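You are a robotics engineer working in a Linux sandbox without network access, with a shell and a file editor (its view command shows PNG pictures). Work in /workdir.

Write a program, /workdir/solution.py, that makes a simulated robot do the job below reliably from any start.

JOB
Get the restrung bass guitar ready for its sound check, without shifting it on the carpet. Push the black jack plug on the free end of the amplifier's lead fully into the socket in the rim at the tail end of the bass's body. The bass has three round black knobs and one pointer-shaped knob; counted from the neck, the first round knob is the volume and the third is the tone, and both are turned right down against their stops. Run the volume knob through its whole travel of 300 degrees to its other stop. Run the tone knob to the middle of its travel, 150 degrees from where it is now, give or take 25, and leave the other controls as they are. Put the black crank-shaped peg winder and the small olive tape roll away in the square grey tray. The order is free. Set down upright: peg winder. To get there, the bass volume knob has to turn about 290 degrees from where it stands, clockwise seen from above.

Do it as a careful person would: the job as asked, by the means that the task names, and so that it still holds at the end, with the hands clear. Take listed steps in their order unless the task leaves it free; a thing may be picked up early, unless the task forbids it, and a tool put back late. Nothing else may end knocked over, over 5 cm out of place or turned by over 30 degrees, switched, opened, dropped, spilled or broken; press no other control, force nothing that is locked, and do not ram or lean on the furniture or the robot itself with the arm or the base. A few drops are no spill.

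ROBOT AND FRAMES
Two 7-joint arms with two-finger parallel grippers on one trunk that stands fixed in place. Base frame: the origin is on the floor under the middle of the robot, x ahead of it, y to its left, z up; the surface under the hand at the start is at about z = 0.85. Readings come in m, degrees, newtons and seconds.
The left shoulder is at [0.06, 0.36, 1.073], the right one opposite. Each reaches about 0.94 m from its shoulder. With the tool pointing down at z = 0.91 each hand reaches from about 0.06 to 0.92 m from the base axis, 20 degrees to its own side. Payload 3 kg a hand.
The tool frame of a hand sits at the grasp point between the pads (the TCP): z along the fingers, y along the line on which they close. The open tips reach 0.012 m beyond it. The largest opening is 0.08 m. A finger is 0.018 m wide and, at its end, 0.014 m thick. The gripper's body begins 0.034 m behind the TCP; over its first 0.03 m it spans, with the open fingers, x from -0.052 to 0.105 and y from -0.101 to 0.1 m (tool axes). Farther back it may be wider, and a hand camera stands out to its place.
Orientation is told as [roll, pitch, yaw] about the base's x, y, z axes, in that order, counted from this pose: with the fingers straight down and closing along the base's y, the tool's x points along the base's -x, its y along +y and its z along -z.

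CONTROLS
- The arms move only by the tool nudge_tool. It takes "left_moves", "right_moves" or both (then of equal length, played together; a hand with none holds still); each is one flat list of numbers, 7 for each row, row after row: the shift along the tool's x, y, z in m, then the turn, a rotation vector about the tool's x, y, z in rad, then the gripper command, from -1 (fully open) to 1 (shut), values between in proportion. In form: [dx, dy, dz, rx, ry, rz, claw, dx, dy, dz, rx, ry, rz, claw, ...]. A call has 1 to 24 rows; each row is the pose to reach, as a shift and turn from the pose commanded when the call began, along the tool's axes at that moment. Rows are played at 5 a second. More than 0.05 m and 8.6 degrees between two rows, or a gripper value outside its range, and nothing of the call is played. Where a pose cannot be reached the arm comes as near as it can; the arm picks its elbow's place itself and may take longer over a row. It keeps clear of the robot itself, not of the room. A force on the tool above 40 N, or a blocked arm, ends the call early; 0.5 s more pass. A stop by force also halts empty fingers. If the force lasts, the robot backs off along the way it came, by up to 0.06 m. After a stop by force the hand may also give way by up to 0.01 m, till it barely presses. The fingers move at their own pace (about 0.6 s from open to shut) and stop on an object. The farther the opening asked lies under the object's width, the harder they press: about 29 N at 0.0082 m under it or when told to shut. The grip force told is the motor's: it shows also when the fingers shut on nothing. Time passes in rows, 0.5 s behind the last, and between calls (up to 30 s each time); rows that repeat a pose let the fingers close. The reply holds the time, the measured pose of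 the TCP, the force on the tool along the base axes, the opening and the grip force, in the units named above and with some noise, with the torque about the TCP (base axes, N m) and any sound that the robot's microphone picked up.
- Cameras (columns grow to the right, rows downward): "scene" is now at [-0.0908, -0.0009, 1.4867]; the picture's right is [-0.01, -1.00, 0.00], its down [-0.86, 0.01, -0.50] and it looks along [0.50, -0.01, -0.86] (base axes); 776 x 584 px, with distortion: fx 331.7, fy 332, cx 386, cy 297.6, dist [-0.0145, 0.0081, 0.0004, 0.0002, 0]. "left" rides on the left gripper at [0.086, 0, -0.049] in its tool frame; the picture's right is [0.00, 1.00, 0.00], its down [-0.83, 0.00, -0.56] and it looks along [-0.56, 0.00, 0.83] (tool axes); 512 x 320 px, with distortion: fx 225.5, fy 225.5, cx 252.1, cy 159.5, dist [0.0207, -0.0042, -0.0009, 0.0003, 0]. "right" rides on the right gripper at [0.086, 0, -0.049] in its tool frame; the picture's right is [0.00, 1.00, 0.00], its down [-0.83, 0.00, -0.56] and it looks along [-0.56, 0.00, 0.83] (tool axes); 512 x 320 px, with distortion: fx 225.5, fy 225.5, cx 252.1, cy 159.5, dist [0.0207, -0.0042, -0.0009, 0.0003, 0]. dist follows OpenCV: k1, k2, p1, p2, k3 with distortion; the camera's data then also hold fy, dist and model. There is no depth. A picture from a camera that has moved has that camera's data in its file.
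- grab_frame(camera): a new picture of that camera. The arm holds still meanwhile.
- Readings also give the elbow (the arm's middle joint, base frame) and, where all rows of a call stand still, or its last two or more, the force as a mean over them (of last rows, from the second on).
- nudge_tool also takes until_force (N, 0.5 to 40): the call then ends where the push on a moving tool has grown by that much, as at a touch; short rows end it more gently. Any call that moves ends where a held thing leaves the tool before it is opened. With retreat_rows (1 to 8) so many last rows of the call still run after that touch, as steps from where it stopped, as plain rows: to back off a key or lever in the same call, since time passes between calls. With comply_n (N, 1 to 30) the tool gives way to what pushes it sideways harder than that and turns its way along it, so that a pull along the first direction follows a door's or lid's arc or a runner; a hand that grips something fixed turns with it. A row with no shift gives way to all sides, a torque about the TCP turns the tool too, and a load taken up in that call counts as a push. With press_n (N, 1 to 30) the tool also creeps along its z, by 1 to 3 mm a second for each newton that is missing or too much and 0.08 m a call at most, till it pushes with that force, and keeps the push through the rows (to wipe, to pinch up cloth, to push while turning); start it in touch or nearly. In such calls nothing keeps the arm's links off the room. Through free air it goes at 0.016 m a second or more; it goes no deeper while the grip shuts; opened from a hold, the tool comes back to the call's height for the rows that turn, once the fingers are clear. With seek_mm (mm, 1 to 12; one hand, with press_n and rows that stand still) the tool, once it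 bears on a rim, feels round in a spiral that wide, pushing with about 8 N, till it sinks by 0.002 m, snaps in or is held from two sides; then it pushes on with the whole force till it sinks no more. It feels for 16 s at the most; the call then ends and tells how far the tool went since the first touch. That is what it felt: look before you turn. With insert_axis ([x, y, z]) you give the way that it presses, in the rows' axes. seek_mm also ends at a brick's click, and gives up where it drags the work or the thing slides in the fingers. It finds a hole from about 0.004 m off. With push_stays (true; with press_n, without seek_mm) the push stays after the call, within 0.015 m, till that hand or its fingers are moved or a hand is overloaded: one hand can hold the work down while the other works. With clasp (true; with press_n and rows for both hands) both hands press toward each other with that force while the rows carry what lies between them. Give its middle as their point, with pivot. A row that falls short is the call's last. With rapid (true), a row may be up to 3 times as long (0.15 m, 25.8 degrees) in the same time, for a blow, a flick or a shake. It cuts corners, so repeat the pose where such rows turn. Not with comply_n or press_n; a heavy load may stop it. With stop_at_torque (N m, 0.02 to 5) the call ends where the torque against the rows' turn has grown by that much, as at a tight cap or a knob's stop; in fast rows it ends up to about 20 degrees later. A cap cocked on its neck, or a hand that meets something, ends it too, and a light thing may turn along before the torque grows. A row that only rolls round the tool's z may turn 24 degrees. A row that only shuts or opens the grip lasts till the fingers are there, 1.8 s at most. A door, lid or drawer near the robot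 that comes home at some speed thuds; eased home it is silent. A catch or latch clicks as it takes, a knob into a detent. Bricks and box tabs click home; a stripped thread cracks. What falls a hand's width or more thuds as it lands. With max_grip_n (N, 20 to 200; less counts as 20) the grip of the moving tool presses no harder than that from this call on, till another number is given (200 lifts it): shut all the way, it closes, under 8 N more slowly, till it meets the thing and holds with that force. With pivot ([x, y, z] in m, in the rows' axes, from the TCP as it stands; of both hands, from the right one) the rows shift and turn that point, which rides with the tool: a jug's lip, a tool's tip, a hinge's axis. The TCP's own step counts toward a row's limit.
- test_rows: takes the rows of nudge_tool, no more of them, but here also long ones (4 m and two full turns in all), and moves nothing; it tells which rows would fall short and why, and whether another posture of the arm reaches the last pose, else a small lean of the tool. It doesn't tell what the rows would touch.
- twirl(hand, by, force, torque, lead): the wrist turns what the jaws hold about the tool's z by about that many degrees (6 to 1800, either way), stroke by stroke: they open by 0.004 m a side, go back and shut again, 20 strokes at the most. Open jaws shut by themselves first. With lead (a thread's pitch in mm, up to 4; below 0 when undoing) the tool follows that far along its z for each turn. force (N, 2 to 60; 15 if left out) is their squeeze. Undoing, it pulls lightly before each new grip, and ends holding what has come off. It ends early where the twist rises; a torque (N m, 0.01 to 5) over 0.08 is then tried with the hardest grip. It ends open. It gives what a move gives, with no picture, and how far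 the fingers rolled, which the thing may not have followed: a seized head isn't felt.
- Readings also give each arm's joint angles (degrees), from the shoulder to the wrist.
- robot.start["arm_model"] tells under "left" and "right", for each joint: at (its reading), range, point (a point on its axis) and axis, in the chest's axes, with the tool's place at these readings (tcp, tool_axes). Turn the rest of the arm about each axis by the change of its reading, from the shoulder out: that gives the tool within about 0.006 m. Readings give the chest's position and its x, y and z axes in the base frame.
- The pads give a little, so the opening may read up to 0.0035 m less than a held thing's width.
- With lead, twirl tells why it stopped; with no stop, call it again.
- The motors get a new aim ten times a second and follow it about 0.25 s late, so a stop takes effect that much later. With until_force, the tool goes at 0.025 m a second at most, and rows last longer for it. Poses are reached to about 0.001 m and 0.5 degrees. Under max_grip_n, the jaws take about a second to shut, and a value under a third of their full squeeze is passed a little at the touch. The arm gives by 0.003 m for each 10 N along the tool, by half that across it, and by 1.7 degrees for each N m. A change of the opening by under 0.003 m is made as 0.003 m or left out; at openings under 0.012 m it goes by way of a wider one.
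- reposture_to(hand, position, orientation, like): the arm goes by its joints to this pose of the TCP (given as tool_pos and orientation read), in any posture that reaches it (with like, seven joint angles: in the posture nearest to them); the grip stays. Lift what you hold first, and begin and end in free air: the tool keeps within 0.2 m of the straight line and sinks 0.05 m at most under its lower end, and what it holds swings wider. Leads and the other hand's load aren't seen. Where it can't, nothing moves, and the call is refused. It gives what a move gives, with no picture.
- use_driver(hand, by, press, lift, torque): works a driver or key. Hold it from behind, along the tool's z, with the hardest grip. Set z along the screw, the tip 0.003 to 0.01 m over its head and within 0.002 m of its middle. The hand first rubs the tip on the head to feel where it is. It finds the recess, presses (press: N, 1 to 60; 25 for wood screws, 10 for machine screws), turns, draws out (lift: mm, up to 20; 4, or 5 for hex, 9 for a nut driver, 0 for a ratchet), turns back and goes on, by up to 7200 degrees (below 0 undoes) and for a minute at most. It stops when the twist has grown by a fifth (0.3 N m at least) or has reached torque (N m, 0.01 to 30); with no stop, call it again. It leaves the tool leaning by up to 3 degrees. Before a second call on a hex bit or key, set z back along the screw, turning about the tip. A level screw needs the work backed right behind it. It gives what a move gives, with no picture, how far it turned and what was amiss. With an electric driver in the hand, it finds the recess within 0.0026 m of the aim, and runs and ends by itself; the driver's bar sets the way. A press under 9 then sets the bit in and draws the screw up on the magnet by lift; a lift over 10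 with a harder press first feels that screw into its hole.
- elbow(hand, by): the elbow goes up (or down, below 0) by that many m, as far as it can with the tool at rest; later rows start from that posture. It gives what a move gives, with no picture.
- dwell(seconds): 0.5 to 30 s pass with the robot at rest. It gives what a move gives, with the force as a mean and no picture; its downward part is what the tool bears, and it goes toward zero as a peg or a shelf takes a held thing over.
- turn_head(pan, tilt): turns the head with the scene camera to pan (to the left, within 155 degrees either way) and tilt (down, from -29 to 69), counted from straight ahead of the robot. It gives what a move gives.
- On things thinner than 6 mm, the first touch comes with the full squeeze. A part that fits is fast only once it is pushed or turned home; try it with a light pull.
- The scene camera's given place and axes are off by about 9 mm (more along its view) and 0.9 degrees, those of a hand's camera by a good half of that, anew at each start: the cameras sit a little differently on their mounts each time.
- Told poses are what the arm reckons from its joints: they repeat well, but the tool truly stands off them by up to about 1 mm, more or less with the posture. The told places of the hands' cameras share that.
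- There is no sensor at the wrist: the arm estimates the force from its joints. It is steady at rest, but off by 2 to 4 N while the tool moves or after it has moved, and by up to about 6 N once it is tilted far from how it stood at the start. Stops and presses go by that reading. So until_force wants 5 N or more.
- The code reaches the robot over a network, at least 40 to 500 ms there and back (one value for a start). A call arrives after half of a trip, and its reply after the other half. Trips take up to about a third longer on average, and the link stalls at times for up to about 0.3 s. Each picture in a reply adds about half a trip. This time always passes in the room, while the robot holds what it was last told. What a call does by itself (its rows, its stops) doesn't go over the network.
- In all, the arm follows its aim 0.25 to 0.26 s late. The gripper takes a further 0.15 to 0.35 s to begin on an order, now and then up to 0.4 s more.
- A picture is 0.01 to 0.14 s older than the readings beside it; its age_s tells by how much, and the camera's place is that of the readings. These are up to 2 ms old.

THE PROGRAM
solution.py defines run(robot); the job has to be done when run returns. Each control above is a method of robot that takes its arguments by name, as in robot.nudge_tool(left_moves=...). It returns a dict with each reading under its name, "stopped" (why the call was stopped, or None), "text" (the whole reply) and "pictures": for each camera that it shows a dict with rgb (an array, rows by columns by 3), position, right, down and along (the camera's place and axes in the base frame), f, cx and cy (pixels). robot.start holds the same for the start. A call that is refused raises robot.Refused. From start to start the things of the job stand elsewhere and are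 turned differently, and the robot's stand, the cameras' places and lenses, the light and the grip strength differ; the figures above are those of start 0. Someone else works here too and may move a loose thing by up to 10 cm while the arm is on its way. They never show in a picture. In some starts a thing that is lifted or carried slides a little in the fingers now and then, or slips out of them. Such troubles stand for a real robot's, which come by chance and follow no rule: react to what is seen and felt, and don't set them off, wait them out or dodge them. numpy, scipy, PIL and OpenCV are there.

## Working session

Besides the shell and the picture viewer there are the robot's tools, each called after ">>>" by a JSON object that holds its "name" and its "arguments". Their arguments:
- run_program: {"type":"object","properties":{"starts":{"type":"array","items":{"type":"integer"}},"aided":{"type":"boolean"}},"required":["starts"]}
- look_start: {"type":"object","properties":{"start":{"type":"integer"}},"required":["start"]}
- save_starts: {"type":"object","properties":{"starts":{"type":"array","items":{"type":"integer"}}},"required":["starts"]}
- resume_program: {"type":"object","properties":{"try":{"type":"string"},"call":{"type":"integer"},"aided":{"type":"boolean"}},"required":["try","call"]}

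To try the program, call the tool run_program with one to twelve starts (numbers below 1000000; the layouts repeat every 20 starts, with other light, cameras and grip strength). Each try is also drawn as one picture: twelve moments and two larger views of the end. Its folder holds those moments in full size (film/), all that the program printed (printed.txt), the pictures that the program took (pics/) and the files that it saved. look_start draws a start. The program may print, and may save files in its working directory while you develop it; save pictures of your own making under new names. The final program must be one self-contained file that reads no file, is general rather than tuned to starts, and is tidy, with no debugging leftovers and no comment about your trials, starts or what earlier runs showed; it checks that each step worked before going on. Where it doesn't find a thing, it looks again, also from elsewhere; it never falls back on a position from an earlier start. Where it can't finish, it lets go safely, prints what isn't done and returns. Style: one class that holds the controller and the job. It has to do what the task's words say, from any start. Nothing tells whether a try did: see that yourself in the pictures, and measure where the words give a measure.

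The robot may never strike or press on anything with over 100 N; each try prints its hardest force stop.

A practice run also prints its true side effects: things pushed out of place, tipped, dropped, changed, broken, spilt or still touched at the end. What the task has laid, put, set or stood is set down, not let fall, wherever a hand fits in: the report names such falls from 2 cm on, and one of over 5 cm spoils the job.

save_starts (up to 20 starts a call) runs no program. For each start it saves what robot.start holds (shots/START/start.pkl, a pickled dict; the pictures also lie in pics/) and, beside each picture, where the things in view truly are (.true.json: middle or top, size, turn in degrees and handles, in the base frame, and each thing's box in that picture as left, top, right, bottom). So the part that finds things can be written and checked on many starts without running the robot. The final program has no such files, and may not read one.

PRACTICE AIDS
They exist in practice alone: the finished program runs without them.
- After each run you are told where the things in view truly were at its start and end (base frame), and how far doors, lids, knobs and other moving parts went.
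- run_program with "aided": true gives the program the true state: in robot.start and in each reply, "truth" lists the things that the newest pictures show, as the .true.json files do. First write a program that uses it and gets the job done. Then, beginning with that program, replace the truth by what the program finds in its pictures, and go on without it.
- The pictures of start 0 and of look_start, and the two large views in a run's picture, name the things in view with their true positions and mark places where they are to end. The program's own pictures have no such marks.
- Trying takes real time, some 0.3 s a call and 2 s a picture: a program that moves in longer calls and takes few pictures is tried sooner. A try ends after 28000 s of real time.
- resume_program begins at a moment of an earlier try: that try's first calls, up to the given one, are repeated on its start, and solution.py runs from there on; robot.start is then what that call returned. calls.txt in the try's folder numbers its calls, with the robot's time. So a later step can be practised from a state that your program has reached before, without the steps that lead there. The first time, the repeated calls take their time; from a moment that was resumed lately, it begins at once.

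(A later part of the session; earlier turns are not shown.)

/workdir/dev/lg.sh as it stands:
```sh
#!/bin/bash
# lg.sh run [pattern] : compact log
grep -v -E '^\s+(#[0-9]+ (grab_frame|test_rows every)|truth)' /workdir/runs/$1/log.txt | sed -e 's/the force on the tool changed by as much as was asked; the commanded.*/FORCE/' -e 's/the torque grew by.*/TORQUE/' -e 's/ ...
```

```bash
cd /workdir/dev; cat src/b_move.py src/d_job.py
```

```text
    # Moving

    def pose(self, hand="right"):
        roll, pitch, yaw = self.state[f"{hand}_orientation"]
        return np.array(self.state[f"{hand}_tool_pos"], float), facing(yaw, pitch, roll)

    def nudge(self, steps, hand="right", **options):
        """Play rows of shifts and turns (in radians) along the tool's axes; true if nothing stopped them."""
        claw = 1 - 2 * self.opening[hand] / OPEN
        rows = [float(value) for step in steps for value in (*step, claw)]
        self.state.update(self.robot.nudge_tool(**{f"{hand}_moves": rows}, **options))
        return not self.state["stopped"] and "out of reach" not in self.state["text"]

    def grip(self, opening, hand="right", **options):
        self.opening[hand] = opening
        self.nudge(np.zeros((1, 6)), hand, **options)

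    def gripping(self, name):
        return any(-0.005 < self.state["right_finger_gap"] - width < 0.003 for width in WIDTHS[name])

    @staticmethod
    def relative(poses, origin):
        place, axes = origin
        return [[*(p - place) @ axes, *Rotation.from_matrix(axes.T @ a).as_rotvec()] for p, a in poses]

    @staticmethod
    def lean_and_yaw(place, axes, hand="right"):
        """Split the tool's axes into a lean and a yaw, counted the way round that the wrist can go."""
        normal = np.cross(UP, -axes[:, 2])
        lean = normal * np.degrees(np.arctan2(np.linalg.norm(normal), -axes[2, 2])) / (np.linalg.norm(normal) + 1e-12)
        middle = heading(place - SHOULDER[hand]) + 45
        return lean, middle + wrapped(heading((turned(-lean) @ axes @ FINGERS_DOWN)[:, 0]) - middle)

    def route(self, stops, step, hand="right"):
        """Evenly spaced poses along straight lines from stop to stop."""
        poses = []
        for (p0, a0), (p1, a1) in zip(stops, stops[1:]):
            (lean0, yaw0), (lean1, yaw1) = self.lean_and_yaw(p0, a0, hand), self.lean_and_yaw(p1, a1, hand)
            turn = np.linalg.norm(lean1 - lean0) + abs(yaw1 - yaw0)
            count = max(1, int(np.ceil(max(np.linalg.norm(p1 - p0) / step, turn / 7.5))))
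            poses += [(p0 + t * (p1 - p0), turned(lean0 + t * (lean1 - lean0)) @ facing(yaw0 + t * (yaw1 - yaw0)))
                      for t in np.arange(1, count + 1) / count]
        return poses

    def go(self, *stops, hand="right", step=0.04, **options):
        """Move through the stops in straight lines; true if the tool got to the last one."""
        origin = self.pose(hand)
        poses = self.route([origin, *stops], step, hand)
        for first in range(0, len(poses), 22):
            batch = poses[first:first + 22]
            if not self.nudge(self.relative(batch, origin), hand, **options):
                break
            origin = batch[-1]
        return np.linalg.norm(self.pose(hand)[0] - stops[-1][0]) < 0.004

    def rise(self, height, hand="right", **options):
        place, axes = self.pose(hand)
        return place[2] > height - 0.002 or self.go((np.array([*place[:2], height]), axes), hand=hand, **options)

    def in_reach(self, *stops):
        origin = self.pose()
        poses = self.route([origin, *stops], 0.04)
        rows = [float(value) for row in self.relative(poses[::-(len(poses) // 20 + 1)][::-1], origin)
                for value in (*row, -1)]
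        return "fall short" not in self.robot.test_rows(right_moves=rows)["text"]

    # Keeping clear

    @staticmethod
    def lattice(low, high, step):
        """Points on the faces of a box."""
        points = block(*(np.linspace(a, b, int((b - a) / step) + 2) for a, b in zip(low, high)))
        return points[(np.isclose(points, low) | np.isclose(points, high)).any(1)]

    def obstacles(self, without=()):
        """Points on the things that the hand has to keep off."""
        clouds = [np.array([[9.0, 9.0, 9.0]])]
        for name, thing in self.things.items():
            if name == self.held or name in without or name == "plug":
                continue
            if name == "amplifier":
                points = np.vstack([self.lattice((0, -0.115, 0), (0.04, 0.115, 0.28), 0.025),
                                    self.lattice((-0.02, -0.09, 0.19), (0, 0.09, 0.215), 0.025),
                                    *map(np.linspace, HANGING_LEAD, HANGING_LEAD[1:], [6] * 6)])
            elif name == "bass":
                points = self.lattice((-0.27, -0.07, 0.04), (0.05, -0.04, 0.055), 0.02)
            elif name == "tray":
                points = self.lattice((*TRAY_WALL / 2 - TRAY_HALF, 0), (*TRAY_HALF - TRAY_WALL / 2, TRAY_HEIGHT), 0.01)
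                points = points[(points[:, 2] > 0.01) & (abs(points[:, :2]) > TRAY_HALF - TRAY_WALL).any(1)]
            else:
                parts = [part[::len(part) // 24 + 1] for part in thing.model.parts]
                points = np.vstack(parts + [(part + part[::-1]) / 2 for part in parts])
            clouds.append(points @ thing.axes.T + thing.place)
        return np.vstack(clouds)

    def hazard(self, poses, opening, obstacles, margin=0.02):
        """A cost for each pose of the right hand, from how near it is to things and to the arm's limits."""
        places, axes = (np.array(column) for column in zip(*poses))
        room = np.full(len(places), 1.0)
        near = obstacles[np.linalg.norm(obstacles[:, :2] - places[:, :2].mean(0), axis=1)
                         < np.ptp(places[:, :2], axis=0).max() + 0.3]
        local = ((near - places[:, None]) @ axes).astype(np.float32)
        local[..., 1] = abs(local[..., 1])
        for low, high in [*PALM, *FINGER + [0, opening / 2, 0]]:
            outside = np.maximum(low - local, local - high)
            distance = np.linalg.norm(np.maximum(outside, 0), axis=2) + np.minimum(outside.max(2), 0)
            room = np.minimum(room, distance.min(1, initial=1))
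        corners = np.vstack([block((low[0], high[0]), (-high[1], high[1]), (high[2],)) for low, high in PALM])
        height = (places[:, 2:] + axes[:, 2] @ corners.T).min(1) - BENCH

        wrist = places - 0.21 * axes[:, :, 2] - SHOULDER["right"]
        along = (wrist * axes[:, :, 2]).sum(1)
        stretch = np.hypot(along, np.sqrt((wrist ** 2).sum(1) - along ** 2) - 0.088)
        out = places - SHOULDER["right"]
        twist = abs(wrapped(np.degrees(np.arctan2(-axes[:, 0, 1], axes[:, 1, 1]) - np.arctan2(out[:, 1], out[:, 0])) - 45))
        return (10 * np.maximum(1 - room / margin, 0) ** 2 + 2 * ramp(height, 0.03, 0.008) + (twist / 140) ** 4
                + 3 * ramp(stretch, 0.68, 0.71) + 2 * ramp(stretch, 0.24, 0.205)
                + 100 * ((height < 0.006) | (stretch > 0.71) | (stretch < 0.2) | (twist > 150)))

    def travel(self, place, axes):
        """Take the right hand to a pose by the least hazardous of a few ways; a load keeps its height."""
        if not self.held:
            self.rise(CRUISE)
        start, obstacles = self.pose(), self.obstacles()
        level = np.array([*place[:2], max(place[2], 0 if self.held else CRUISE)])
        ways = [[(level, axes)]]
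        shifts = [(-0.06, 0, 0), (-0.12, 0, 0), (0, 0.07, 0), (0, -0.07, 0), (0.06, 0, 0)]
        for shift in shifts + ([] if self.held else [(0, 0, 0.05), (-0.1, 0, 0.05)]):
            leave, arrive = (start[0] + shift, start[1]), (level + shift, axes)
            ways += [[leave, (level, axes)], [arrive, (level, axes)], [leave, arrive, (level, axes)]]
        opening = self.state["right_finger_gap"]
        way = min(ways, key=lambda stops: 0.4 * len(stops)
                  + self.hazard(self.route([start, *stops], 0.025), opening, obstacles).max())
        return self.go(*way, *([(place, axes)] if level[2] > place[2] else []), step=0.025 if self.held else 0.04)

    # Looking about

    def snap(self):
        picture = self.robot.grab_frame(camera="right")["pictures"]["right"]
        return self.add_view(picture, self.state["right_finger_gap"])

    def look_from(self, place, axes):
        self.opening["right"] = OPEN
        self.travel(np.array(place, float), axes)
        return self.snap()

    def look_at(self, place, distance, unlike=None):
        """A picture of a place from a safe pose, turned away from a yaw that has been tried."""
        options = list(product(np.arange(0, 360, 20), (0, -15), (0, 0.05)))
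        poses = [(place + facing(yaw, pitch) @ [back, 0, -distance], facing(yaw, pitch)) for yaw, pitch, back in options]
        now = self.lean_and_yaw(*self.pose())[1]
        cost = self.hazard(poses, OPEN, self.obstacles()) + [
            abs(wrapped(yaw - now)) / 180 - pitch / 20 + 10 * back + 3 * (unlike is not None and abs(wrapped(yaw - unlike)) < 60)
            for yaw, pitch, back in options]
        return self.look_from(*poses[cost.argmin()])

    def seek(self, name, views, middle, reach):
        """Find a thing within reach of a place in the views and note it; true if it is there.

        Over a wide area there is more that looks alike, so the fit has to be better.
        """
        thing = self.find(SHAPES[name], views, (*middle[:2], max(BENCH, middle[-1])), reach, self.things.get(name))
        found = self.convincing(thing) and (reach < 0.25 or thing.quality > GOOD_FIT + 0.08)
        if found:
            self.note(name, thing, views)
        return found

    def convincing(self, thing):
        """Whether a fit is good enough; in the tray's shade the contrast is low, and nothing else lies there."""
        shaded = thing.model is not TRAY and "tray" in self.things and self.room_in_tray(thing.place[None]) > 0
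        return thing.quality > (0.3 if shaded else GOOD_FIT)

    def note(self, name, thing, views):
        """Remember where a thing stands, on the bench or on the tray's floor."""
        if name == "amplifier" and thing.axes[:, 0] @ thing.place < 0:
            thing.yaw, thing.axes = thing.yaw + 180, thing.axes * [-1, -1, 1]
        if name in ("tape", "winder") and "tray" in self.things:
            height = BENCH + TRAY_FLOOR * (self.room_in_tray(thing.place[None]) > 0)
            if abs(height - thing.place[2]) > 0.001:
                thing = self.fit(thing.model, views, (*thing.place[:2], height, thing.yaw))
        self.things[name] = thing

    def survey(self, names):
        """Look over the bench for these things, from more places for as long as one is missing."""
        self.opening["right"] = OPEN
        views, missing = [], list(names)
        for stations in (SURVEY, FARTHER_SURVEY):
            new = [self.look_from(place, facing(*angles)) for place, angles in stations]
            views += new
            if self.wood is None:
                self.learn_wood(views)
                self.calibrate(views)
            missing = [name for name in missing if not self.seek(name, views, *REGIONS[name])]
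            if not missing:
                break

    def search(self, name):
        """Find a thing anew: from two sides of where it should be, else all over the bench."""
        last = self.things.get(name)
        if last:
            for distance, reach in ((0.14, 0.1), (0.22, 0.22)):
                views = [self.look_at(last.place, distance)]
                views.append(self.look_at(last.place, distance, self.lean_and_yaw(*self.pose())[1]))
                if name in ("tape", "winder") and "tray" in self.things and self.room_in_tray(last.place[None]) > -0.03:
                    self.seek("tray", views, self.things["tray"].place, 0.12)
                if self.seek(name, views, last.place, reach):
                    return
            del self.things[name]
        self.survey([name])
        if name not in self.things:
            raise RuntimeError(f"the {name} is not to be seen")

    def still_there(self, name, view):
        """Update a thing from a new view; false if it has moved, or has had to be searched for."""
        old = self.things[name]
        new = self.fit(old.model, [view], (*old.place, old.yaw))
        if self.convincing(new) and new.quality > old.quality - 0.2 and np.linalg.norm(new.place - old.place) < 0.007:
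            self.things[name] = new
            return True
        if not self.seek(name, [view], old.place, 0.14):
            if self.held:
                return None
            self.search(name)
            return False
        new = self.things[name]
        return (new.model is old.model and np.linalg.norm(new.place - old.place) < 0.007
                and abs(wrapped(new.yaw - old.yaw, new.model.symmetry or 1)) < 15)

    # Putting the winder and the tape away

    def room_in_tray(self, points):
        """How far these points are, at the least, inside the tray's walls."""
        tray = self.things["tray"]
        return (TRAY_HALF - TRAY_WALL - abs((points - tray.place) @ tray.axes)[..., :2]).min((-1, -2))

    def is_stowed(self, name):
        thing = self.things[name]
        foot = thing.place + thing.axes @ thing.model.parts[0].mean(0)
        return thing.model is SHAPES[name][0] and self.room_in_tray(foot[None]) > 0.003

    def approach(self, grasp, back, lift):
        """The poses that lead to a grasp: high up, then just clear of the thing."""
        place, axes = grasp
        above = place + axes @ [0, 0, -lift]
        hover = above + axes @ [back, 0, 0] * [1, 1, 0]
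        return [(np.array([*hover[:2], max(CRUISE, hover[2] + 0.02)]), axes), (above, axes), grasp]

    def grasps(self, name):
        """Ways to take a standing thing, each with its cost, the best first."""
        thing, obstacles = self.things[name], self.obstacles([name])
        opening = (TAPE_WIDTH if name == "tape" else HANDLE_WIDTH) + 0.016
        tips = block((-0.009, 0.009), (-opening / 2 - 0.014, opening / 2 + 0.014), (0.012,))
        plans = []
        for pitch in (0, -8, -15, 12, 24):
            options = list(product(thing.yaw + np.arange(0, 360, 15), (0, -10, 10) if name == "tape" else (0,), (0, 0.07)))
            paths = []
            for yaw, roll, back in options:
                axes = facing(yaw, pitch, roll)
                height = 0.003 - (tips @ axes[2]).min() if name == "tape" else HANDLE_GRIP
                paths.append(self.approach((thing.place + height * UP, axes), back, 0.024 if name == "tape" else 0.034))
            poses = [pose for hover, above, grasp in paths
                     for pose in (hover, ((hover[0] + above[0]) / 2, above[1]), above, grasp)]
            costs = self.hazard(poses, opening, obstacles).reshape(-1, 4).max(1)
            offset = (thing.place - paths[0][2][0]) @ facing(thing.yaw, pitch)
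            further = self.spots(name, offset, facing(thing.yaw, pitch).T @ thing.axes, pitch, coarse=True)[0].cost
            for (yaw, roll, back), path, cost in zip(options, paths, costs):
                askew = abs(np.cos(np.radians(yaw - thing.yaw))) if name == "winder" else 0
                cost += further + askew + (abs(pitch) + 2 * abs(roll)) / 20 + 5 * back
                plans.append(SimpleNamespace(cost=cost, path=path, pitch=pitch, yaw=yaw, opening=opening))
        return sorted(plans, key=lambda plan: plan.cost)
< truncated lines 271-377 >
...ans = []
        for turn, pitch in ((0, -15), (180, 0)):
            axes = facing(winder.yaw + turn, pitch)
            path = self.approach((winder.place + HANDLE_WIDTH / 2 * UP - reach * axes[:, 2], axes), 0, 0.024)
            cost = self.hazard(path, 0.027, obstacles, 0.01).max() + turn / 30
            plans.append(SimpleNamespace(cost=cost, path=path, opening=0.027, turn=turn))
        plan = min(plans, key=lambda plan: plan.cost)
        if not self.take("winder", plan):
            return
        self.rise(BENCH + CARRY + 0.012, step=0.012)
        ways = []
        for base, yaw in product([winder.place, *free_places], range(-90, 181, 15)):
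            base = np.array([*base[:2], BENCH])
            flat = facing(heading(base - SHOULDER["right"]) + yaw, -15 * (not plan.turn))
            axes, height = (flat, HANDLE_WIDTH / 2) if plan.turn else (flat @ turned([0, 90, 0]), HANDLE_GRIP)
            end = base + height * UP - reach * axes[:, 2]
            stops = [(base + (CARRY + 0.012) * UP, flat), (end + 0.015 * UP, axes), (end - 0.002 * UP, axes)]
            cost = (self.hazard(self.route(stops, 0.04), 0.027, obstacles).max() + 5 * (plan.turn and -60 < yaw < 135)
                    + 20 * ramp(np.linalg.norm(obstacles[:, :2] - base[:2], axis=1).min(), 0.075, 0.03)
                    + 20 * (self.room_in_tray(base[None]) > 0) + abs(yaw - 90) / 200)
            ways.append((cost, stops))
        ways = [stops for _, stops in sorted(ways, key=lambda way: way[0])[:12]]
        above, near, end = next((stops for stops in ways if self.in_reach(*stops)), ways[0])
        if self.travel(*above) and self.gripping("winder") and self.go(near, step=0.015):
            self.go(end, step=0.003, until_force=7)
        self.put_down(np.array([0, 0, reach]) - (end[0][2] - BENCH) * self.pose()[1][2], np.eye(3))

    def tidy(self):
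        for name in ("tray", "tape", "winder"):
            if name not in self.things:
                self.search(name)
        free_places = [self.things[name].place for name in ("winder", "tape")]
        for _ in range(12):
            if self.things["winder"].model is not WINDER:
                self.stand_up(free_places)
                self.search("winder")
                continue
            plans = {name: self.grasps(name) for name in ("tape", "winder") if not self.is_stowed(name)}
            if not plans:
                return
            name = min(plans, key=lambda key: plans[key][0].cost + 3.5 * (key == "winder"))
            plan = next((plan for plan in plans[name][:10] if self.in_reach(*plan.path)), None)
            if plan is None:
                raise RuntimeError(f"the {name} is out of reach")
            self.stow(name, plan)
            self.search(name)
        raise RuntimeError("the winder and the tape are not both in the tray")

    # The knobs

    def read_knobs(self):
        """Look at the knobs from two sides: note where the bass is, and return each knob's place and index line."""
        for _ in range(3):
            if "bass" not in self.things:
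                self.search("bass")
            bass = self.things["bass"]
            above = bass.place + bass.axes @ [-0.004, 0.042, 0.12]
            views = [self.look_from(above, facing(bass.yaw + yaw)) for yaw in (-25, 155)]
            rough = self.fit(KNOBS, views, (*bass.place, bass.yaw))
            caps = {name: self.fit(CAP, views, (*rough.place + rough.axes @ cap, 0), (0, 1, 2))
                    for name, cap in CAPS.items()}
            if min(cap.quality for cap in caps.values()) > GOOD_FIT:
                break
            self.search("bass")
        else:
            raise RuntimeError("the knobs are not to be seen")
        rough.yaw = wrapped(heading(caps["volume"].place - caps["tone"].place) - heading(CAPS["volume"]))
        rough.axes = turned(rough.yaw * UP)
        rough.place = np.array([*caps["tone"].place[:2], BENCH])
        self.things["bass"] = rough
        for cap in caps.values():
            cap.line = self.index_line(cap, views)
        return caps

    def index_line(self, cap, views):
        """The direction of the bright line that runs out from a knob's cap, in the bass's frame."""
        angles, radii = np.meshgrid(np.radians(np.arange(0, 360, 2)), np.linspace(0.009, 0.012, 4))
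        ring = np.stack([radii * np.cos(angles), radii * np.sin(angles), np.full_like(radii, -0.0005)], -1)
        profile = 0
        for view in views:
            blue = self.sample(view, view.rgb[..., 2].astype(np.float32), cap.place + ring @ self.bass_top().T)
            ridge = blue - np.maximum(np.roll(blue, 8, 1), np.roll(blue, -8, 1))
            profile += np.sort(ridge, 0)[:3].mean(0) / blue.max()
        return 2 * int(profile.argmax())

    def bass_top(self):
        """The axes of the bass's top, which slopes up towards the neck."""
        slope = np.degrees(np.arctan2(CAPS["volume"][2] - CAPS["tone"][2], CAPS["volume"][1]))
        return self.things["bass"].axes @ turned([slope, 0, 0])

    def roll(self, angle, pace, **options):
        """Turn the tool about its own axis, clockwise seen from above; true if nothing stopped it."""
        rolls = np.radians(np.linspace(0, angle, int(abs(angle) / pace + 0.99) + 1)[1:])
        return self.nudge([(0, 0, 0, 0, 0, roll) for roll in rolls], **options)

    def turn_knob(self, cap, yaws, angle, to_stop):
        """Turn a knob clockwise in strokes between two yaws; true if it met its stop.

        The last degrees before a stop go slowly, and a stop that is felt too early is tried again.
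        """
        top, stopped = self.bass_top(), False
        seat = cap.place + 0.001 * top[:, 2]
        quick = max(angle - 18, 0) if to_stop else angle
        axes = top @ facing(yaws[0] if quick >= 0 else yaws[1])
        self.travel(seat + 0.03 * top[:, 2], axes)
        self.grip(KNOB_WIDTH + 0.009)
        if not self.lower((seat, axes)):
            raise RuntimeError("the fingers do not get round the knob")
        count = int(np.ceil(abs(quick) / (yaws[0] - yaws[1])))
        strokes = [(quick / count, 7.5, {}) for _ in range(count)] + [(30, 1.5, {"stop_at_torque": 0.15})] * 3 * to_stop
        rolled = 0
        for stroke, pace, options in strokes:
            if abs(rolled) > 0.5:
                self.roll(-rolled, 15)
            self.grip(0, max_grip_n=20)
            if not self.gripping("knob"):
                self.grip(KNOB_WIDTH + 0.009)
                break
            before = self.pose()[1]
            stopped = not self.roll(stroke, pace, **options)
            rolled = heading((before.T @ self.pose()[1])[:, 0]) if stopped else stroke
            angle -= rolled
            self.grip(KNOB_WIDTH + 0.009)
            if stopped and angle < 1.5:
                break
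        self.go((seat + 0.03 * top[:, 2], self.pose()[1]), step=0.015)
        return stopped

    def set_knobs(self):
        caps = self.read_knobs()
        zero = {name: cap.line for name, cap in caps.items()}
        tone, volume, at_stop = 0, 0, False
        for _ in range(4):
            if abs(tone - 150) > 8:
                self.turn_knob(caps["tone"], (116, 41), 150 - tone, False)
            if not (at_stop and volume > 290):
                at_stop = self.turn_knob(caps["volume"], (140, 69), 300 - volume, True)
            caps = self.read_knobs()
            tone, volume = ((zero[name] - caps[name].line + 30) % 360 - 30 for name in ("tone", "volume"))
            if abs(tone - 150) <= 8 and at_stop and volume > 290:
                return
        raise RuntimeError(f"the volume is turned by {volume} degrees and the tone by {tone}")

    # The plug

    def park_left(self):
        self.rise(BENCH + 0.2, "left")
        self.go((np.array([0.42, 0.3, 1.28]), facing(0)), hand="left")

    def hold_bass(self):
        """Press on the bare top of the body with the left hand, so that the plug cannot push the bass away."""
        bass = self.things["bass"]
        spot, axes = bass.place + bass.axes @ BARE_TOP + 0.012 * UP, facing(0)
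        self.opening["left"] = 0
        if not self.go((spot + 0.15 * UP, axes), (spot + 0.015 * UP, axes), hand="left"):
            raise RuntimeError("the left hand does not get to the bass")
        for _ in range(3):
            self.go((spot - 0.008 * UP, axes), hand="left", step=0.003, until_force=6)
            if self.pose("left")[0][2] < spot[2] + 0.004:
                break
        self.nudge(np.zeros((6, 6)), "left", press_n=20, comply_n=3, push_stays=True)
        if self.state["left_contact_force"][2] < 10:
            raise RuntimeError("the left hand does not bear on the bass")

    def look_at_socket(self, offsets):
        bass = self.things["bass"]
        socket, yaw = bass.place + bass.axes @ SOCKET_PLACE, bass.yaw + SOCKET_YAW
        views = []
        for turn, pitch, height in offsets:
            place = socket + turned((yaw + turn) * UP) @ [-0.035, 0, height]
            if views:
                self.go((place, facing(yaw + turn, pitch)))
            else:
                self.opening["right"] = OPEN
                self.travel(place, facing(yaw + turn, pitch))
            views.append(self.snap())
        return socket, yaw, views

    def find_socket(self):
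        """The socket's mouth, and axes whose x runs into it."""
        for offsets in ([(20, -5, 0.06), (-20, -12, 0.045)], [(0, -10, 0.07), (35, -10, 0.05)]):
            socket, yaw, views = self.look_at_socket(offsets)
            ring = self.fit(SOCKET, views, (*socket, yaw), (0, 1))
            if ring.quality > GOOD_FIT:
                return ring.place, ring.axes @ turned([0, -SOCKET_RISE, 0])
            self.read_knobs()
        raise RuntimeError("the socket is not to be seen")

    def inspect_plug(self):
        """Look at the loose plug from opposite sides, which also sharpens the camera's calibration."""
        if "plug" not in self.things:
            self.search("plug")
        plug = self.things["plug"]
        yaw = wrapped(plug.yaw + 90 - 120, 180) + 120
        views = [self.look_from(plug.place + 0.11 * UP, facing(yaw - turn)) for turn in (0, 180)]
        self.calibrate(views)
        if not self.seek("plug", views, plug.place, 0.12):
            self.search("plug")

    def take_plug(self):
        """Take the plug by its barrel; return the place of its tip in the tool frame, or None."""
        plug = self.things["plug"]
        grasp = plug.place + plug.axes @ [-0.0122, 0, 0.0137], facing(plug.yaw)
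        plan = SimpleNamespace(path=self.approach(grasp, 0, 0.02), opening=0.028)
        if not self.take("plug", plan):
            return None
        plug, place = self.things["plug"], self.pose()[0]
        return np.array([-((plug.place - place) @ plug.axes)[0] - PIN_LENGTH, 0, place[2] - BENCH - BARREL_RADIUS])

    def insert(self, tip, mouth, socket_axes):
        """Carry the plug to the socket and slide its pin in; true if it is in up to the catch."""
        way, axes = socket_axes[:, 0], socket_axes @ FINGERS_DOWN

        def at(depth):
            return mouth + depth * way - axes @ tip, axes

        def depth():
            place, now = self.pose()
            return (place + now @ tip - mouth) @ way
        place, now = self.pose()
        self.snap()
        self.go((place + 0.02 * UP, now), (at(-0.03)[0] + 0.008 * UP, axes), at(-0.012), step=0.02)
        if self.gripping("plug"):
            self.snap()
            self.go(at(PIN_LENGTH - 0.006), step=0.004, until_force=8)
        if self.gripping("plug") and depth() < 0.012:
            self.nudge(np.zeros((3, 6)), press_n=10, seek_mm=7, insert_axis=[-1, 0, 0])
        return self.gripping("plug") and depth() > 0.012

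    def push_home(self):
        """Push the plug past its catch while the left hand holds the bass; true if it snaps in or stands a light pull."""
        try:
            self.hold_bass()
            self.nudge(np.zeros((14, 6)), press_n=24, insert_axis=[-1, 0, 0])
            snapped = "heard: snap" in self.state["text"]
            self.nudge(np.zeros((6, 6)), press_n=2, insert_axis=[-1, 0, 0])
            if snapped or self.nudge([(0.001 * k, 0, 0, 0, 0, 0) for k in range(1, 9)], until_force=6):
                return snapped
            return self.nudge(np.zeros((8, 6)), press_n=2, insert_axis=[-1, 0, 0])
        finally:
            self.park_left()

    def lay_plug_down(self, rest, tip, mouth):
        """Draw the plug back and lay it where it lay at first, if it is still held."""
        place, axes = self.pose()
        if self.gripping("plug"):
            back = place + axes @ [max(0.075 - np.linalg.norm(place - mouth), 0), 0, 0]
            spot, level = rest.place + rest.axes @ [tip[0] + PIN_LENGTH, 0, BARREL_RADIUS + tip[2]], facing(rest.yaw)
            if self.go((back, axes), (np.array([*back[:2], spot[2] + 0.018]), axes), (spot + 0.018 * UP, level), step=0.015):
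                self.go((spot - 0.001 * UP, level), step=0.003, until_force=7)
        place, axes = self.pose()
        self.let_go()
        self.things["plug"] = self.posed(PLUG, (*place[:2], BENCH, heading(-axes[:, 0])))

    def plug_is_home(self, mouth, socket_axes):
        """Whether the barrel stands out of the socket; the lead would draw a loose plug out."""
        barrel = mouth + np.linspace(-0.022, -0.01, 12)[None, :, None] * socket_axes[:, 0]
        views = self.look_at_socket([(-50, 0, 0.06), (40, 0, 0.06)])[2]
        return min(self.sample(view, self.evidence(view, "foreign"), barrel).mean() for view in views) > 0.6

    def plug_in(self):
        rest = None
        for _ in range(8):
            self.inspect_plug()
            rest = rest or self.things["plug"]
            at_rest = np.linalg.norm(self.things["plug"].place - rest.place) < 0.02
            mouth, socket_axes = self.find_socket()
            tip = self.take_plug()
            if tip is None:
                continue
            if (at_rest or tip[2] < 0.0095) and self.insert(tip, mouth, socket_axes) and self.push_home():
                self.let_go()
                if self.plug_is_home(mouth, socket_axes):
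                    return
                self.things["plug"] = self.posed(PLUG, (*mouth[:2] - 0.05 * socket_axes[:2, 0], BENCH, rest.yaw))
            else:
                self.lay_plug_down(rest, tip, mouth)
        raise RuntimeError("the plug is not home in the socket")

    # The job

    def run(self):
        self.park_left()
        self.survey(["amplifier", "bass", "plug", "tray", "tape", "winder"])
        for what, step in (("putting the winder and the tape away", self.tidy), ("setting the knobs", self.set_knobs),
                           ("plugging the lead in", self.plug_in)):
            try:
                step()
            except (RuntimeError, self.robot.Refused) as trouble:
                print(f"Not done: {what}: {trouble}")
        self.rise(BENCH + 0.25)


def run(robot):
    SoundCheck(robot).run()
```

```bash
cd /workdir/dev; cat src/c_see.py; cat build.sh; cat src/z_debug.py; ls ../runs/015_start50 ../runs/015_start50/film; for s in 51 52 53; do ./lg.sh 015_start$s | grep -E "stand_up|LYING|DROPPED" | head; echo; done
```

```text
    # Pictures

    def add_view(self, picture, gap):
        """Keep a picture of the hand camera, with a mask of what the fingers leave free."""
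        left, _, right = np.linalg.svd(np.transpose([picture["right"], picture["down"], picture["along"]]))
        view = SimpleNamespace(
            rgb=np.asarray(picture["rgb"], np.uint8), place=np.array(picture["position"], float), axes=left @ right,
            lens=np.array([[picture["f"], 0, picture["cx"]], [0, picture.get("fy", picture["f"]), picture["cy"]],
                           [0, 0, 1]], float),
            dist=np.array(picture.get("dist", [0] * 5), float), maps={}, grain=None)
        view.free = np.zeros(view.rgb.shape[:2], np.uint8)
        view.free[2:-2, 2:-2] = 1
        tool = view.axes @ np.array([[0, 1, 0], [-0.829, 0, -0.559], [-0.559, 0, 0.829]])
        for side in (-1, 1):
            finger = np.vstack([block((-0.011, 0.011), (gap / 2 - 0.005, gap / 2 + 0.018), (0.014,)),
                                block((-0.022, 0.014), (gap / 2 - 0.005, gap / 2 + 0.027), (-0.04,))])
            self.hide(view, view.place + (finger * [1, side, 1] - [0.086, 0, -0.049]) @ tool.T)
        return view

    def hide(self, view, points):
        cv2.fillConvexPoly(view.free, cv2.convexHull(self.project(view, points).astype(np.int32)), 0)

    def camera(self, view):
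        """The camera's place and axes, corrected for how it sits on its mount."""
        return view.place + view.axes @ self.mount[:3], view.axes @ turned(self.mount[3:])

    def project(self, view, points):
        place, axes = self.camera(view)
        local = (points - place) @ axes
        x, y = (np.clip(local[..., k] / np.maximum(local[..., 2], 1e-3), -3, 3) for k in (0, 1))
        k1, k2, p1, p2, k3 = view.dist
        r2 = np.minimum(x * x + y * y, 3)
        radial = 1 + r2 * (k1 + r2 * (k2 + r2 * k3))
        bent = np.stack([x * radial + 2 * p1 * x * y + p2 * (r2 + 2 * x * x),
                         y * radial + 2 * p2 * x * y + p1 * (r2 + 2 * y * y)], -1)
        return (bent * view.lens.diagonal()[:2] + view.lens[:2, 2]).astype(np.float32)

    def on_bench(self, view, rays):
        """Where rays, given in the camera's axes, meet the bench."""
        place, axes = self.camera(view)
        rays = rays @ axes.T
        return place + rays * ((BENCH - place[2]) / rays[:, 2:])

    def sample(self, view, image, points, outside=0):
        """The image's values at a two-dimensional array of points."""
        return cv2.remap(image, self.project(view, points), None, cv2.INTER_LINEAR, borderValue=outside)

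    def grain(self, view):
        """Marks on the bench in a view: their places, descriptors and rays."""
        if view.grain is None:
            step = max(0.0005, (view.place[2] - BENCH) * 0.0031)
            corner = self.on_bench(view, np.array([[0, -0.1, 1.0]]))[0] - [260 * step, 260 * step, 0]
            grid = corner + np.moveaxis(np.mgrid[:520, :520, :1], 0, -1)[:, :, 0] * step
            grey = cv2.GaussianBlur(view.rgb.mean(2).astype(np.float32), (0, 0), 0.7)
            grey = np.log(self.sample(view, grey, grid) + 10)
            grey = np.clip((grey - cv2.GaussianBlur(grey, (0, 0), 12)) * 400 + 128, 0, 255).astype(np.uint8)
            free = cv2.erode(self.sample(view, view.free, grid), np.ones((15, 15), np.uint8))
            marks, codes = cv2.SIFT_create(1500, contrastThreshold=0.01).detectAndCompute(grey, free)
            places = corner + np.array([(m.pt[1] - 0.25, m.pt[0] - 0.25, 0) for m in marks]).reshape(-1, 3) * step
            place, axes = self.camera(view)
            view.grain = places, codes, (places - place) @ axes
        return view.grain

    def calibrate(self, views):
        """Correct the camera's mount, so that the views agree about the marks on the bench."""
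        for view in views:
            places, codes, rays = self.grain(view)
            for other in self.calibrated:
                other_places, other_codes, other_rays = other.grain
                if min(len(places), len(other_places)) < 10:
                    continue
                pairs = np.array([(a.queryIdx, a.trainIdx) for a, b in cv2.BFMatcher().knnMatch(codes, other_codes, 2)
                                  if a.distance < 0.85 * b.distance], int).reshape(-1, 2)
                pairs = pairs[np.linalg.norm(places[pairs[:, 0]] - other_places[pairs[:, 1]], axis=1) < 0.025]
                if len(pairs) > 6:
                    pairs = pairs[::len(pairs) // 80 + 1]
                    self.matches.append((view, rays[pairs[:, 0]], other, other_rays[pairs[:, 1]]))
            self.calibrated.append(view)
        spread = np.repeat([0.005, 0.5], 3)

        def misfit(scaled):
            self.mount = scaled * spread
            return np.concatenate([0.3 * scaled] + [1000 * (self.on_bench(a, p) - self.on_bench(b, q))[:, :2].ravel()
                                                    for a, p, b, q in self.matches])
        for scale in (3, 1, 0.5):
            misfit(least_squares(misfit, self.mount / spread, loss="cauchy", f_scale=scale, xtol=1e-4).x)

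    def learn_wood(self, views):
        """Take the bench's colour as the measure for all other colours."""
        pixels = np.concatenate([view.rgb[view.free > 0][::7] for view in views]).astype(np.float32)
        self.wood = np.median(pixels[pixels[:, 0] >= np.median(pixels[:, 0])], axis=0)

    def evidence(self, view, look):
        """How far each pixel has a look, from 0 to 1."""
        if not view.maps:
            sharp = cv2.GaussianBlur(view.rgb.astype(np.float32), (0, 0), 0.6) / self.wood + 0.03
            red, green, blue = np.moveaxis(np.log(cv2.GaussianBlur(sharp, (0, 0), 0.7)), 2, 0)
            light, cool, leafy = (red + green + blue) / 3, 2 * (blue - green), green - (red + blue) / 2

            def against(channel, operation, size):
                return sharp[..., channel] / cv2.morphologyEx(sharp[..., channel], operation, np.ones((size, size)))
            carpet = ramp(cool, 0.9, 1.15)
            grey = ramp(cool, 0.25, 0.5) * (1 - carpet)
            shade = against(2, cv2.MORPH_CLOSE, 61)
            black = ramp(shade * (1 + 0.5 * ramp(cool, 0.35, 0.55)), 0.65, 0.35) * (1 - carpet)
            olive = ramp(leafy, 0.05, 0.11) * ramp(leafy, 0.45, 0.35) * ramp(green - red, -0.08, -0.01)
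            dim = ramp(light, -0.7, -1.1) * (1 - carpet)
            on_carpet = ramp(cv2.GaussianBlur(carpet, (0, 0), 8), 0.3, 0.5)
            metal = np.maximum(ramp(against(0, cv2.MORPH_OPEN, 21), 1.7, 2.6) * on_carpet, grey * ramp(light, -1.1, -0.7))
            glint = cv2.morphologyEx(grey, cv2.MORPH_TOPHAT, np.ones((25, 25))) * cv2.dilate(black, np.ones((7, 7)))
            view.maps = {"black": black, "glossy": np.maximum(ramp(shade, 0.7, 0.4) * (1 - carpet), glint), "olive": olive, "roll": np.maximum(olive, black), "metal": metal,
                         "grey": grey * ramp(light, -1.9, -1.5), 
                         "grille": ramp(light, -0.55, -0.85) * ramp(cool, 0.3, 0.1),
                         "dim": dim, "foreign": np.maximum.reduce([dim, grey, metal]), "fitting": np.maximum(black, grey),
                         "cap": ramp(shade, 0.3, 0.7) * ramp(cool, 0.1, 0.3),
                         "ring": np.maximum(ramp(cool, 0.2, 0.8), ramp(against(0, cv2.MORPH_CLOSE, 41), 0.6, 0.3))}
        return view.maps[look]

    # Finding things

    def probes(self, parts, cell):
        """Points well inside a shape, and points just around it."""
        corners = np.vstack(parts)
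        pad = 4 * cell * (np.ptp(corners, axis=0) > 2 * cell)
        spans = zip(corners.min(0) - [*pad[:2], -cell / 2], corners.max(0) + pad)
        points = block(*(np.arange(low, high, step) for (low, high), step in zip(spans, (cell / 2, cell / 2, 2 * cell))))
        points = points[np.random.default_rng(0).permutation(len(points))[:20000]]
        hulls = [ConvexHull(part).equations for part in parts]
        depth = np.min([(points @ hull[:, :3].T + hull[:, 3]).max(1) for hull in hulls], axis=0)
        return points[depth < -0.3 * cell][:50], points[(depth > 1.5 * cell) & (depth < 3 * cell)][:70]

    def candidates(self, model, views, middle, reach):
        """Rough poses within reach of a place at which the views show the shape best."""
        cell = model.cell
        margin = int(np.linalg.norm(np.vstack(model.parts)[:, :2], axis=1).max() / cell) + 8
        size = 2 * int(reach / cell) + 1
        corner = np.array([*middle[:2], 0]) - np.array([1, 1, 0]) * (size // 2 + margin) * cell
        grid = corner + np.moveaxis(np.mgrid[:size + 2 * margin, :size + 2 * margin, :1], 0, -1)[:, :, 0] * cell
        yaws = np.arange(0, model.symmetry or 1, min(15, 300 / margin))
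        score = np.zeros((len(yaws), size, size), np.float32)
        for look, parts in model.looks.items():
            maps = [np.where(view.free, self.evidence(view, look), np.nan).astype(np.float32) for view in views]
            layers = {}
            for points, sign in zip(self.probes(parts, cell), (1, -1)):
                for point in points:
                    if point[2] not in layers:
                        level = grid + (middle[2] + point[2]) * UP
                        seen = [self.sample(view, image, level, np.nan) for view, image in zip(views, maps)]
                        count = np.isfinite(seen).sum(0)
                        blend = (np.fmin.reduce(seen) + np.nansum(seen, 0) / np.maximum(count, 1)) / 2
                        layers[point[2]] = np.where(count, blend, 0.3).astype(np.float32)
                    offsets = (point[0] + 1j * point[1]) * np.exp(1j * np.radians(yaws)) / cell
                    for plane, offset in zip(score, offsets):
                        i, j = margin + round(offset.real), margin + round(offset.imag)
                        plane += sign / len(points) * layers[point[2]][i:i + size, j:j + size]
        poses = []
        for _ in range(4):
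            k, i, j = np.unravel_index(score.argmax(), score.shape)
            poses.append(np.array([*grid[i + margin, j + margin, :2], middle[2], yaws[k]]))
            alike = abs(wrapped(yaws - yaws[k], model.symmetry or 360)) < 50
            score[alike, max(i - 8, 0):i + 9, max(j - 8, 0):j + 9] = -9
        return poses

    def outline(self, view, parts, pose, patch):
        """The mask of a posed shape in an enlarged patch of a view."""
        mask = np.zeros(patch.weight.shape, np.uint8)
        axes = turned(pose[3] * UP)
        for part in parts:
            pixels = (self.project(view, part @ axes.T + pose[:3]) - patch.corner + 0.5) * patch.zoom - 0.5
            cv2.fillConvexPoly(mask, cv2.convexHull((pixels * 16).astype(np.int32)), 1, shift=4)
        return mask

    def patch(self, view, look, parts, pose):
        """The part of a view around a posed shape, enlarged and weighted towards the look's edges."""
        pixels = self.project(view, np.vstack(parts) @ turned(pose[3] * UP).T + pose[:3])
        low = np.maximum(pixels.min(0) - 18, 0).astype(int)
        high = np.minimum(pixels.max(0) + 18, view.free.shape[::-1]).astype(int)
        if (high - low).min() < 20:
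            return None
        zoom = int(np.clip(330 // (high - low).max(), 1, 6))

        def cut(image):
            return cv2.resize(image[low[1]:high[1], low[0]:high[0]].astype(np.float32), None, fx=zoom, fy=zoom)
        value, free = cut(self.evidence(view, look)), cut(view.free)
        local = cv2.GaussianBlur(value * free, (0, 0), 3 * zoom) / (cv2.GaussianBlur(free, (0, 0), 3 * zoom) + 1e-3)
        return SimpleNamespace(corner=low, zoom=zoom, cut=cut, value=value, free=free > 0.5,
                               weight=(value - 0.6 * local - 0.2) * free / zoom ** 2)

    def fit(self, model, views, pose, free=(0, 1, 3)):
        """Shift and turn a shape until its outline lies on the pictures, and rate the result."""
        pose = np.array(pose, float)
        patches = [(view, parts, self.patch(view, look, parts, pose))
                   for look, parts in model.looks.items() for view in views]
        patches = [entry for entry in patches if entry[2] is not None]
        centre = np.vstack(model.parts).mean(0) * [1, 1, 0]

        def cover(trial):
            return sum(float(np.vdot(self.outline(view, parts, trial, patch), patch.weight))
                       for view, parts, patch in patches)

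        def stepped(axis, step):
            if axis < 3:
                return pose + np.eye(4)[axis] * step
            turn = 2000 * step * 0.03 / max(np.abs(np.vstack(model.parts) - centre)[:, :2].max(), 0.015)
            return pose + [*(turned(pose[3] * UP) - turned((pose[3] + turn) * UP)) @ centre, turn]
        best, step = cover(pose), model.cell
        moves = list(product([axis for axis in free if axis < 3 or model.symmetry], (-1, 1)))
        for _ in range(60):
            score, trial = max(((cover(t), t) for t in (stepped(axis, sign * step) for axis, sign in moves)),
                               key=lambda entry: entry[0])
            if score > best:
                best, pose = score, trial
            elif step > 0.0002:
                step /= 2
            else:
                break
        return self.posed(model, pose, self.rate(model, patches, pose), best)

    @staticmethod
    def posed(model, pose, quality=0.0, cover=0.0):
        """A thing of some shape at a pose (x, y, z, yaw), with how well pictures have shown it there."""
        return SimpleNamespace(model=model, place=np.array(pose[:3]), yaw=wrapped(pose[3]), axes=turned(pose[3] * UP),
                               quality=quality, cover=cover)

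    def rate(self, model, patches, pose):
        """How much more the inside of the outline has the thing's look than its surroundings."""
        contrasts, tints = [], []
        for view, parts, patch in patches:
            mask = self.outline(view, parts, pose, patch)
            distance = cv2.distanceTransform(1 - mask, cv2.DIST_L2, 3) / patch.zoom
            inside, around = (mask > 0) & patch.free, (distance > 1.5) & (distance < 6) & patch.free
            pixels = self.project(view, np.vstack(parts) @ turned(pose[3] * UP).T + pose[:3])
            shown = ((pixels > 0) & (pixels < view.free.shape[::-1])).all(1).mean() * inside.sum() / (mask.sum() + 1)
            if shown > 0.3 and around.any():
                contrasts.append(patch.value[inside].mean() - patch.value[around].mean())
                if parts is model.parts:
                    tints.append(patch.cut(self.evidence(view, model.tint))[inside].mean() if model.tint else 1)
        return float(np.mean(contrasts) * ramp(np.mean(tints), 0.08, 0.25)) if tints else 0.0

    def find(self, models, views, middle, reach, last=None):
        """The best fit of any of the shapes within reach of a place, or where the thing was last."""
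        fits = [self.fit(model, views, pose) for model in models
                for pose in self.candidates(model, views, np.asarray(middle, float), reach)]
        if last:
            fits.append(self.fit(last.model, views, (*last.place, last.yaw)))
        return max(fits, key=lambda thing: max(thing.cover, 0) * max(thing.quality, 0) ** 2)

#!/bin/bash
# build.sh [final | extra python appended to the dev build]
cd /workdir/dev/src
if [ "$1" = final ]; then cat a_head.py b_move.py c_see.py d_job.py > ../../solution.py; else cat a_head.py b_move.py c_see.py d_job.py z_debug.py > ../../solution.py; echo "$1" >> ../../solution.py; fi
python3 -m py_compile ../../solution.py


# ---- development logging
import functools, time as _time
_LOGGED="seek still_there take stow search check grasps read_knobs turn_knob find_socket take_plug insert hold_bass stand_up push_home lay_plug_down plug_is_home plug_in_hand".split()
def _f(x):
    if isinstance(x, SimpleNamespace):
        d=vars(x)
        if 'quality' in d: return 'Thing(%s %.0f q%.2f c%.0f%s%s)'%(np.round(x.place,4).tolist(),x.yaw,x.quality,x.cover,' line %d'%x.line if 'line' in d else '',' LYING' if any(x.model is m for m in FALLEN_WINDERS) else '')
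        if 'rgb' in d: return 'view'
        if 'path' in d: return 'Plan(%s)'%{k:np.round(v,3).tolist() for k,v in d.items() if k in('cost','pitch','yaw')}
        if 'pose' in d: return 'Spot(%.2f %s)'%(x.cost,np.round(x.pose[0],3).tolist())
        return 'ns'
    if isinstance(x,np.ndarray): return str(np.round(x,4).tolist()) if x.size<7 else 'arr'
    if isinstance(x,dict): return '{'+', '.join('%s:%s'%(k,_f(v)) for k,v in x.items())+'}'
    if isinstance(x,(list,tuple)): return '['+', '.join(_f(v) for v in x[:3])+']'
    return '%.4g'%x if isinstance(x,float) else str(x)
def _wrap(name):
    fn=getattr(SoundCheck,name)
    @functools.wraps(fn)
    def g(self,*a,**k):
        r=fn(self,*a,**k)
        LOG.write('%7.1f %s(%s) -> %s\n'%(self.state['clock'],name,_f(a[:1]) if name in('take','seek','still_there','stow','search','check','grasps','spots','turn_knob') else '',_f(r[:1] if name in('grasps','spots') else r))); 
        if name in('seek','still_there','take') and a[0] in self.things: LOG.write('           = %s\n'%_f(self.things[a[0]]))
        LOG.flush(); return r
    setattr(SoundCheck,name,g)
for _n in _LOGGED:
    if hasattr(SoundCheck,_n): _wrap(_n)
class _Spy:
    def __init__(s,r): s.r=r; s.start=r.start; s.Refused=r.Refused; s.n=0
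    def __getattr__(s,n):
        def f(**k):
            d=getattr(s.r,n)(**k); s.n+=1
            h='left' if 'left_moves' in k else 'right'
            o={a:b for a,b in k.items() if 'moves' not in a}
            extra=[l for l in d['text'].split('\n') if not l.startswith(('clock','left_','right_','chest','head pan','right joints allow','left joints allow'))] if n!='grab_frame' else []
            if n=='nudge_tool': LOG.write('   #%d %s %s %s F%s M%s gap %s %s %s\n'%(s.n,h[0],d[h+'_tool_pos'],d[h+'_orientation'],d[h+'_contact_force'],d[h+'_moment'][2],d[h+'_finger_gap'],o or '',' || '.join(extra)))
            else: LOG.write('   #%d %s %s\n'%(s.n,n,' || '.join(extra)[:150]))
            if 'truth' in d and n=='grab_frame':
                LOG.write('        truth '+'; '.join('%s %s %s %s'%(t['name'].split()[-2],t['centre'],t.get('yaw'),t.get('tilt')) for t in d['truth'] if t['name'] in('peg winder','olive masking tape roll','grey tray','black jack plug') and 'centre' in t)+'\n')
            LOG.flush(); return d
        return f
def run(robot):
    global LOG
    LOG=open('log.txt','w')
    job=SoundCheck(_Spy(robot)); job.run(); LOG.write('END %s\n'%job.state['clock']); LOG.close()
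../runs/015_start50:
calls.txt
film
film.png
log.txt
pics
printed.txt
solution.py

../runs/015_start50/film:
00_0s.png
01_26s.png
02_44s.png
03_56s.png
04_72s.png
05_91s.png
06_108s.png
07_130s.png
08_157s.png
09_177s.png
10_209s.png
11_236s.png
DROPPED tape
DROPPED winder
           = Thing([0.4233,-0.6573,0.85] -134 q0.73 c592 LYING)
           = Thing([0.4267,-0.6537,0.85] -135 q0.91 c422 LYING)
           = Thing([0.4267,-0.6537,0.85] -135 q0.91 c422 LYING)
  115.8 stand_up() -> None

DROPPED tape
DROPPED winder
           = Thing([0.476,-0.6066,0.85] -172 q0.81 c657 LYING)
           = Thing([0.4763,-0.6064,0.85] -172 q0.58 c399 LYING)
           = Thing([0.4763,-0.6064,0.85] -172 q0.58 c399 LYING)
           = Thing([0.4763,-0.6064,0.85] -172 q0.58 c399 LYING)
   98.7 stand_up() -> None
           = Thing([0.462,-0.6787,0.85] -172 q0.78 c806 LYING)
           = Thing([0.4622,-0.6789,0.85] -173 q0.57 c391 LYING)
           = Thing([0.4622,-0.6789,0.85] -173 q0.57 c391 LYING)

DROPPED tape
DROPPED winder
           = Thing([0.5889,-0.4298,0.85] -84 q0.77 c719 LYING)
           = Thing([0.5895,-0.4252,0.85] -85 q0.83 c459 LYING)
           = Thing([0.5895,-0.4252,0.85] -85 q0.83 c459 LYING)
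  121.9 stand_up() -> None
```

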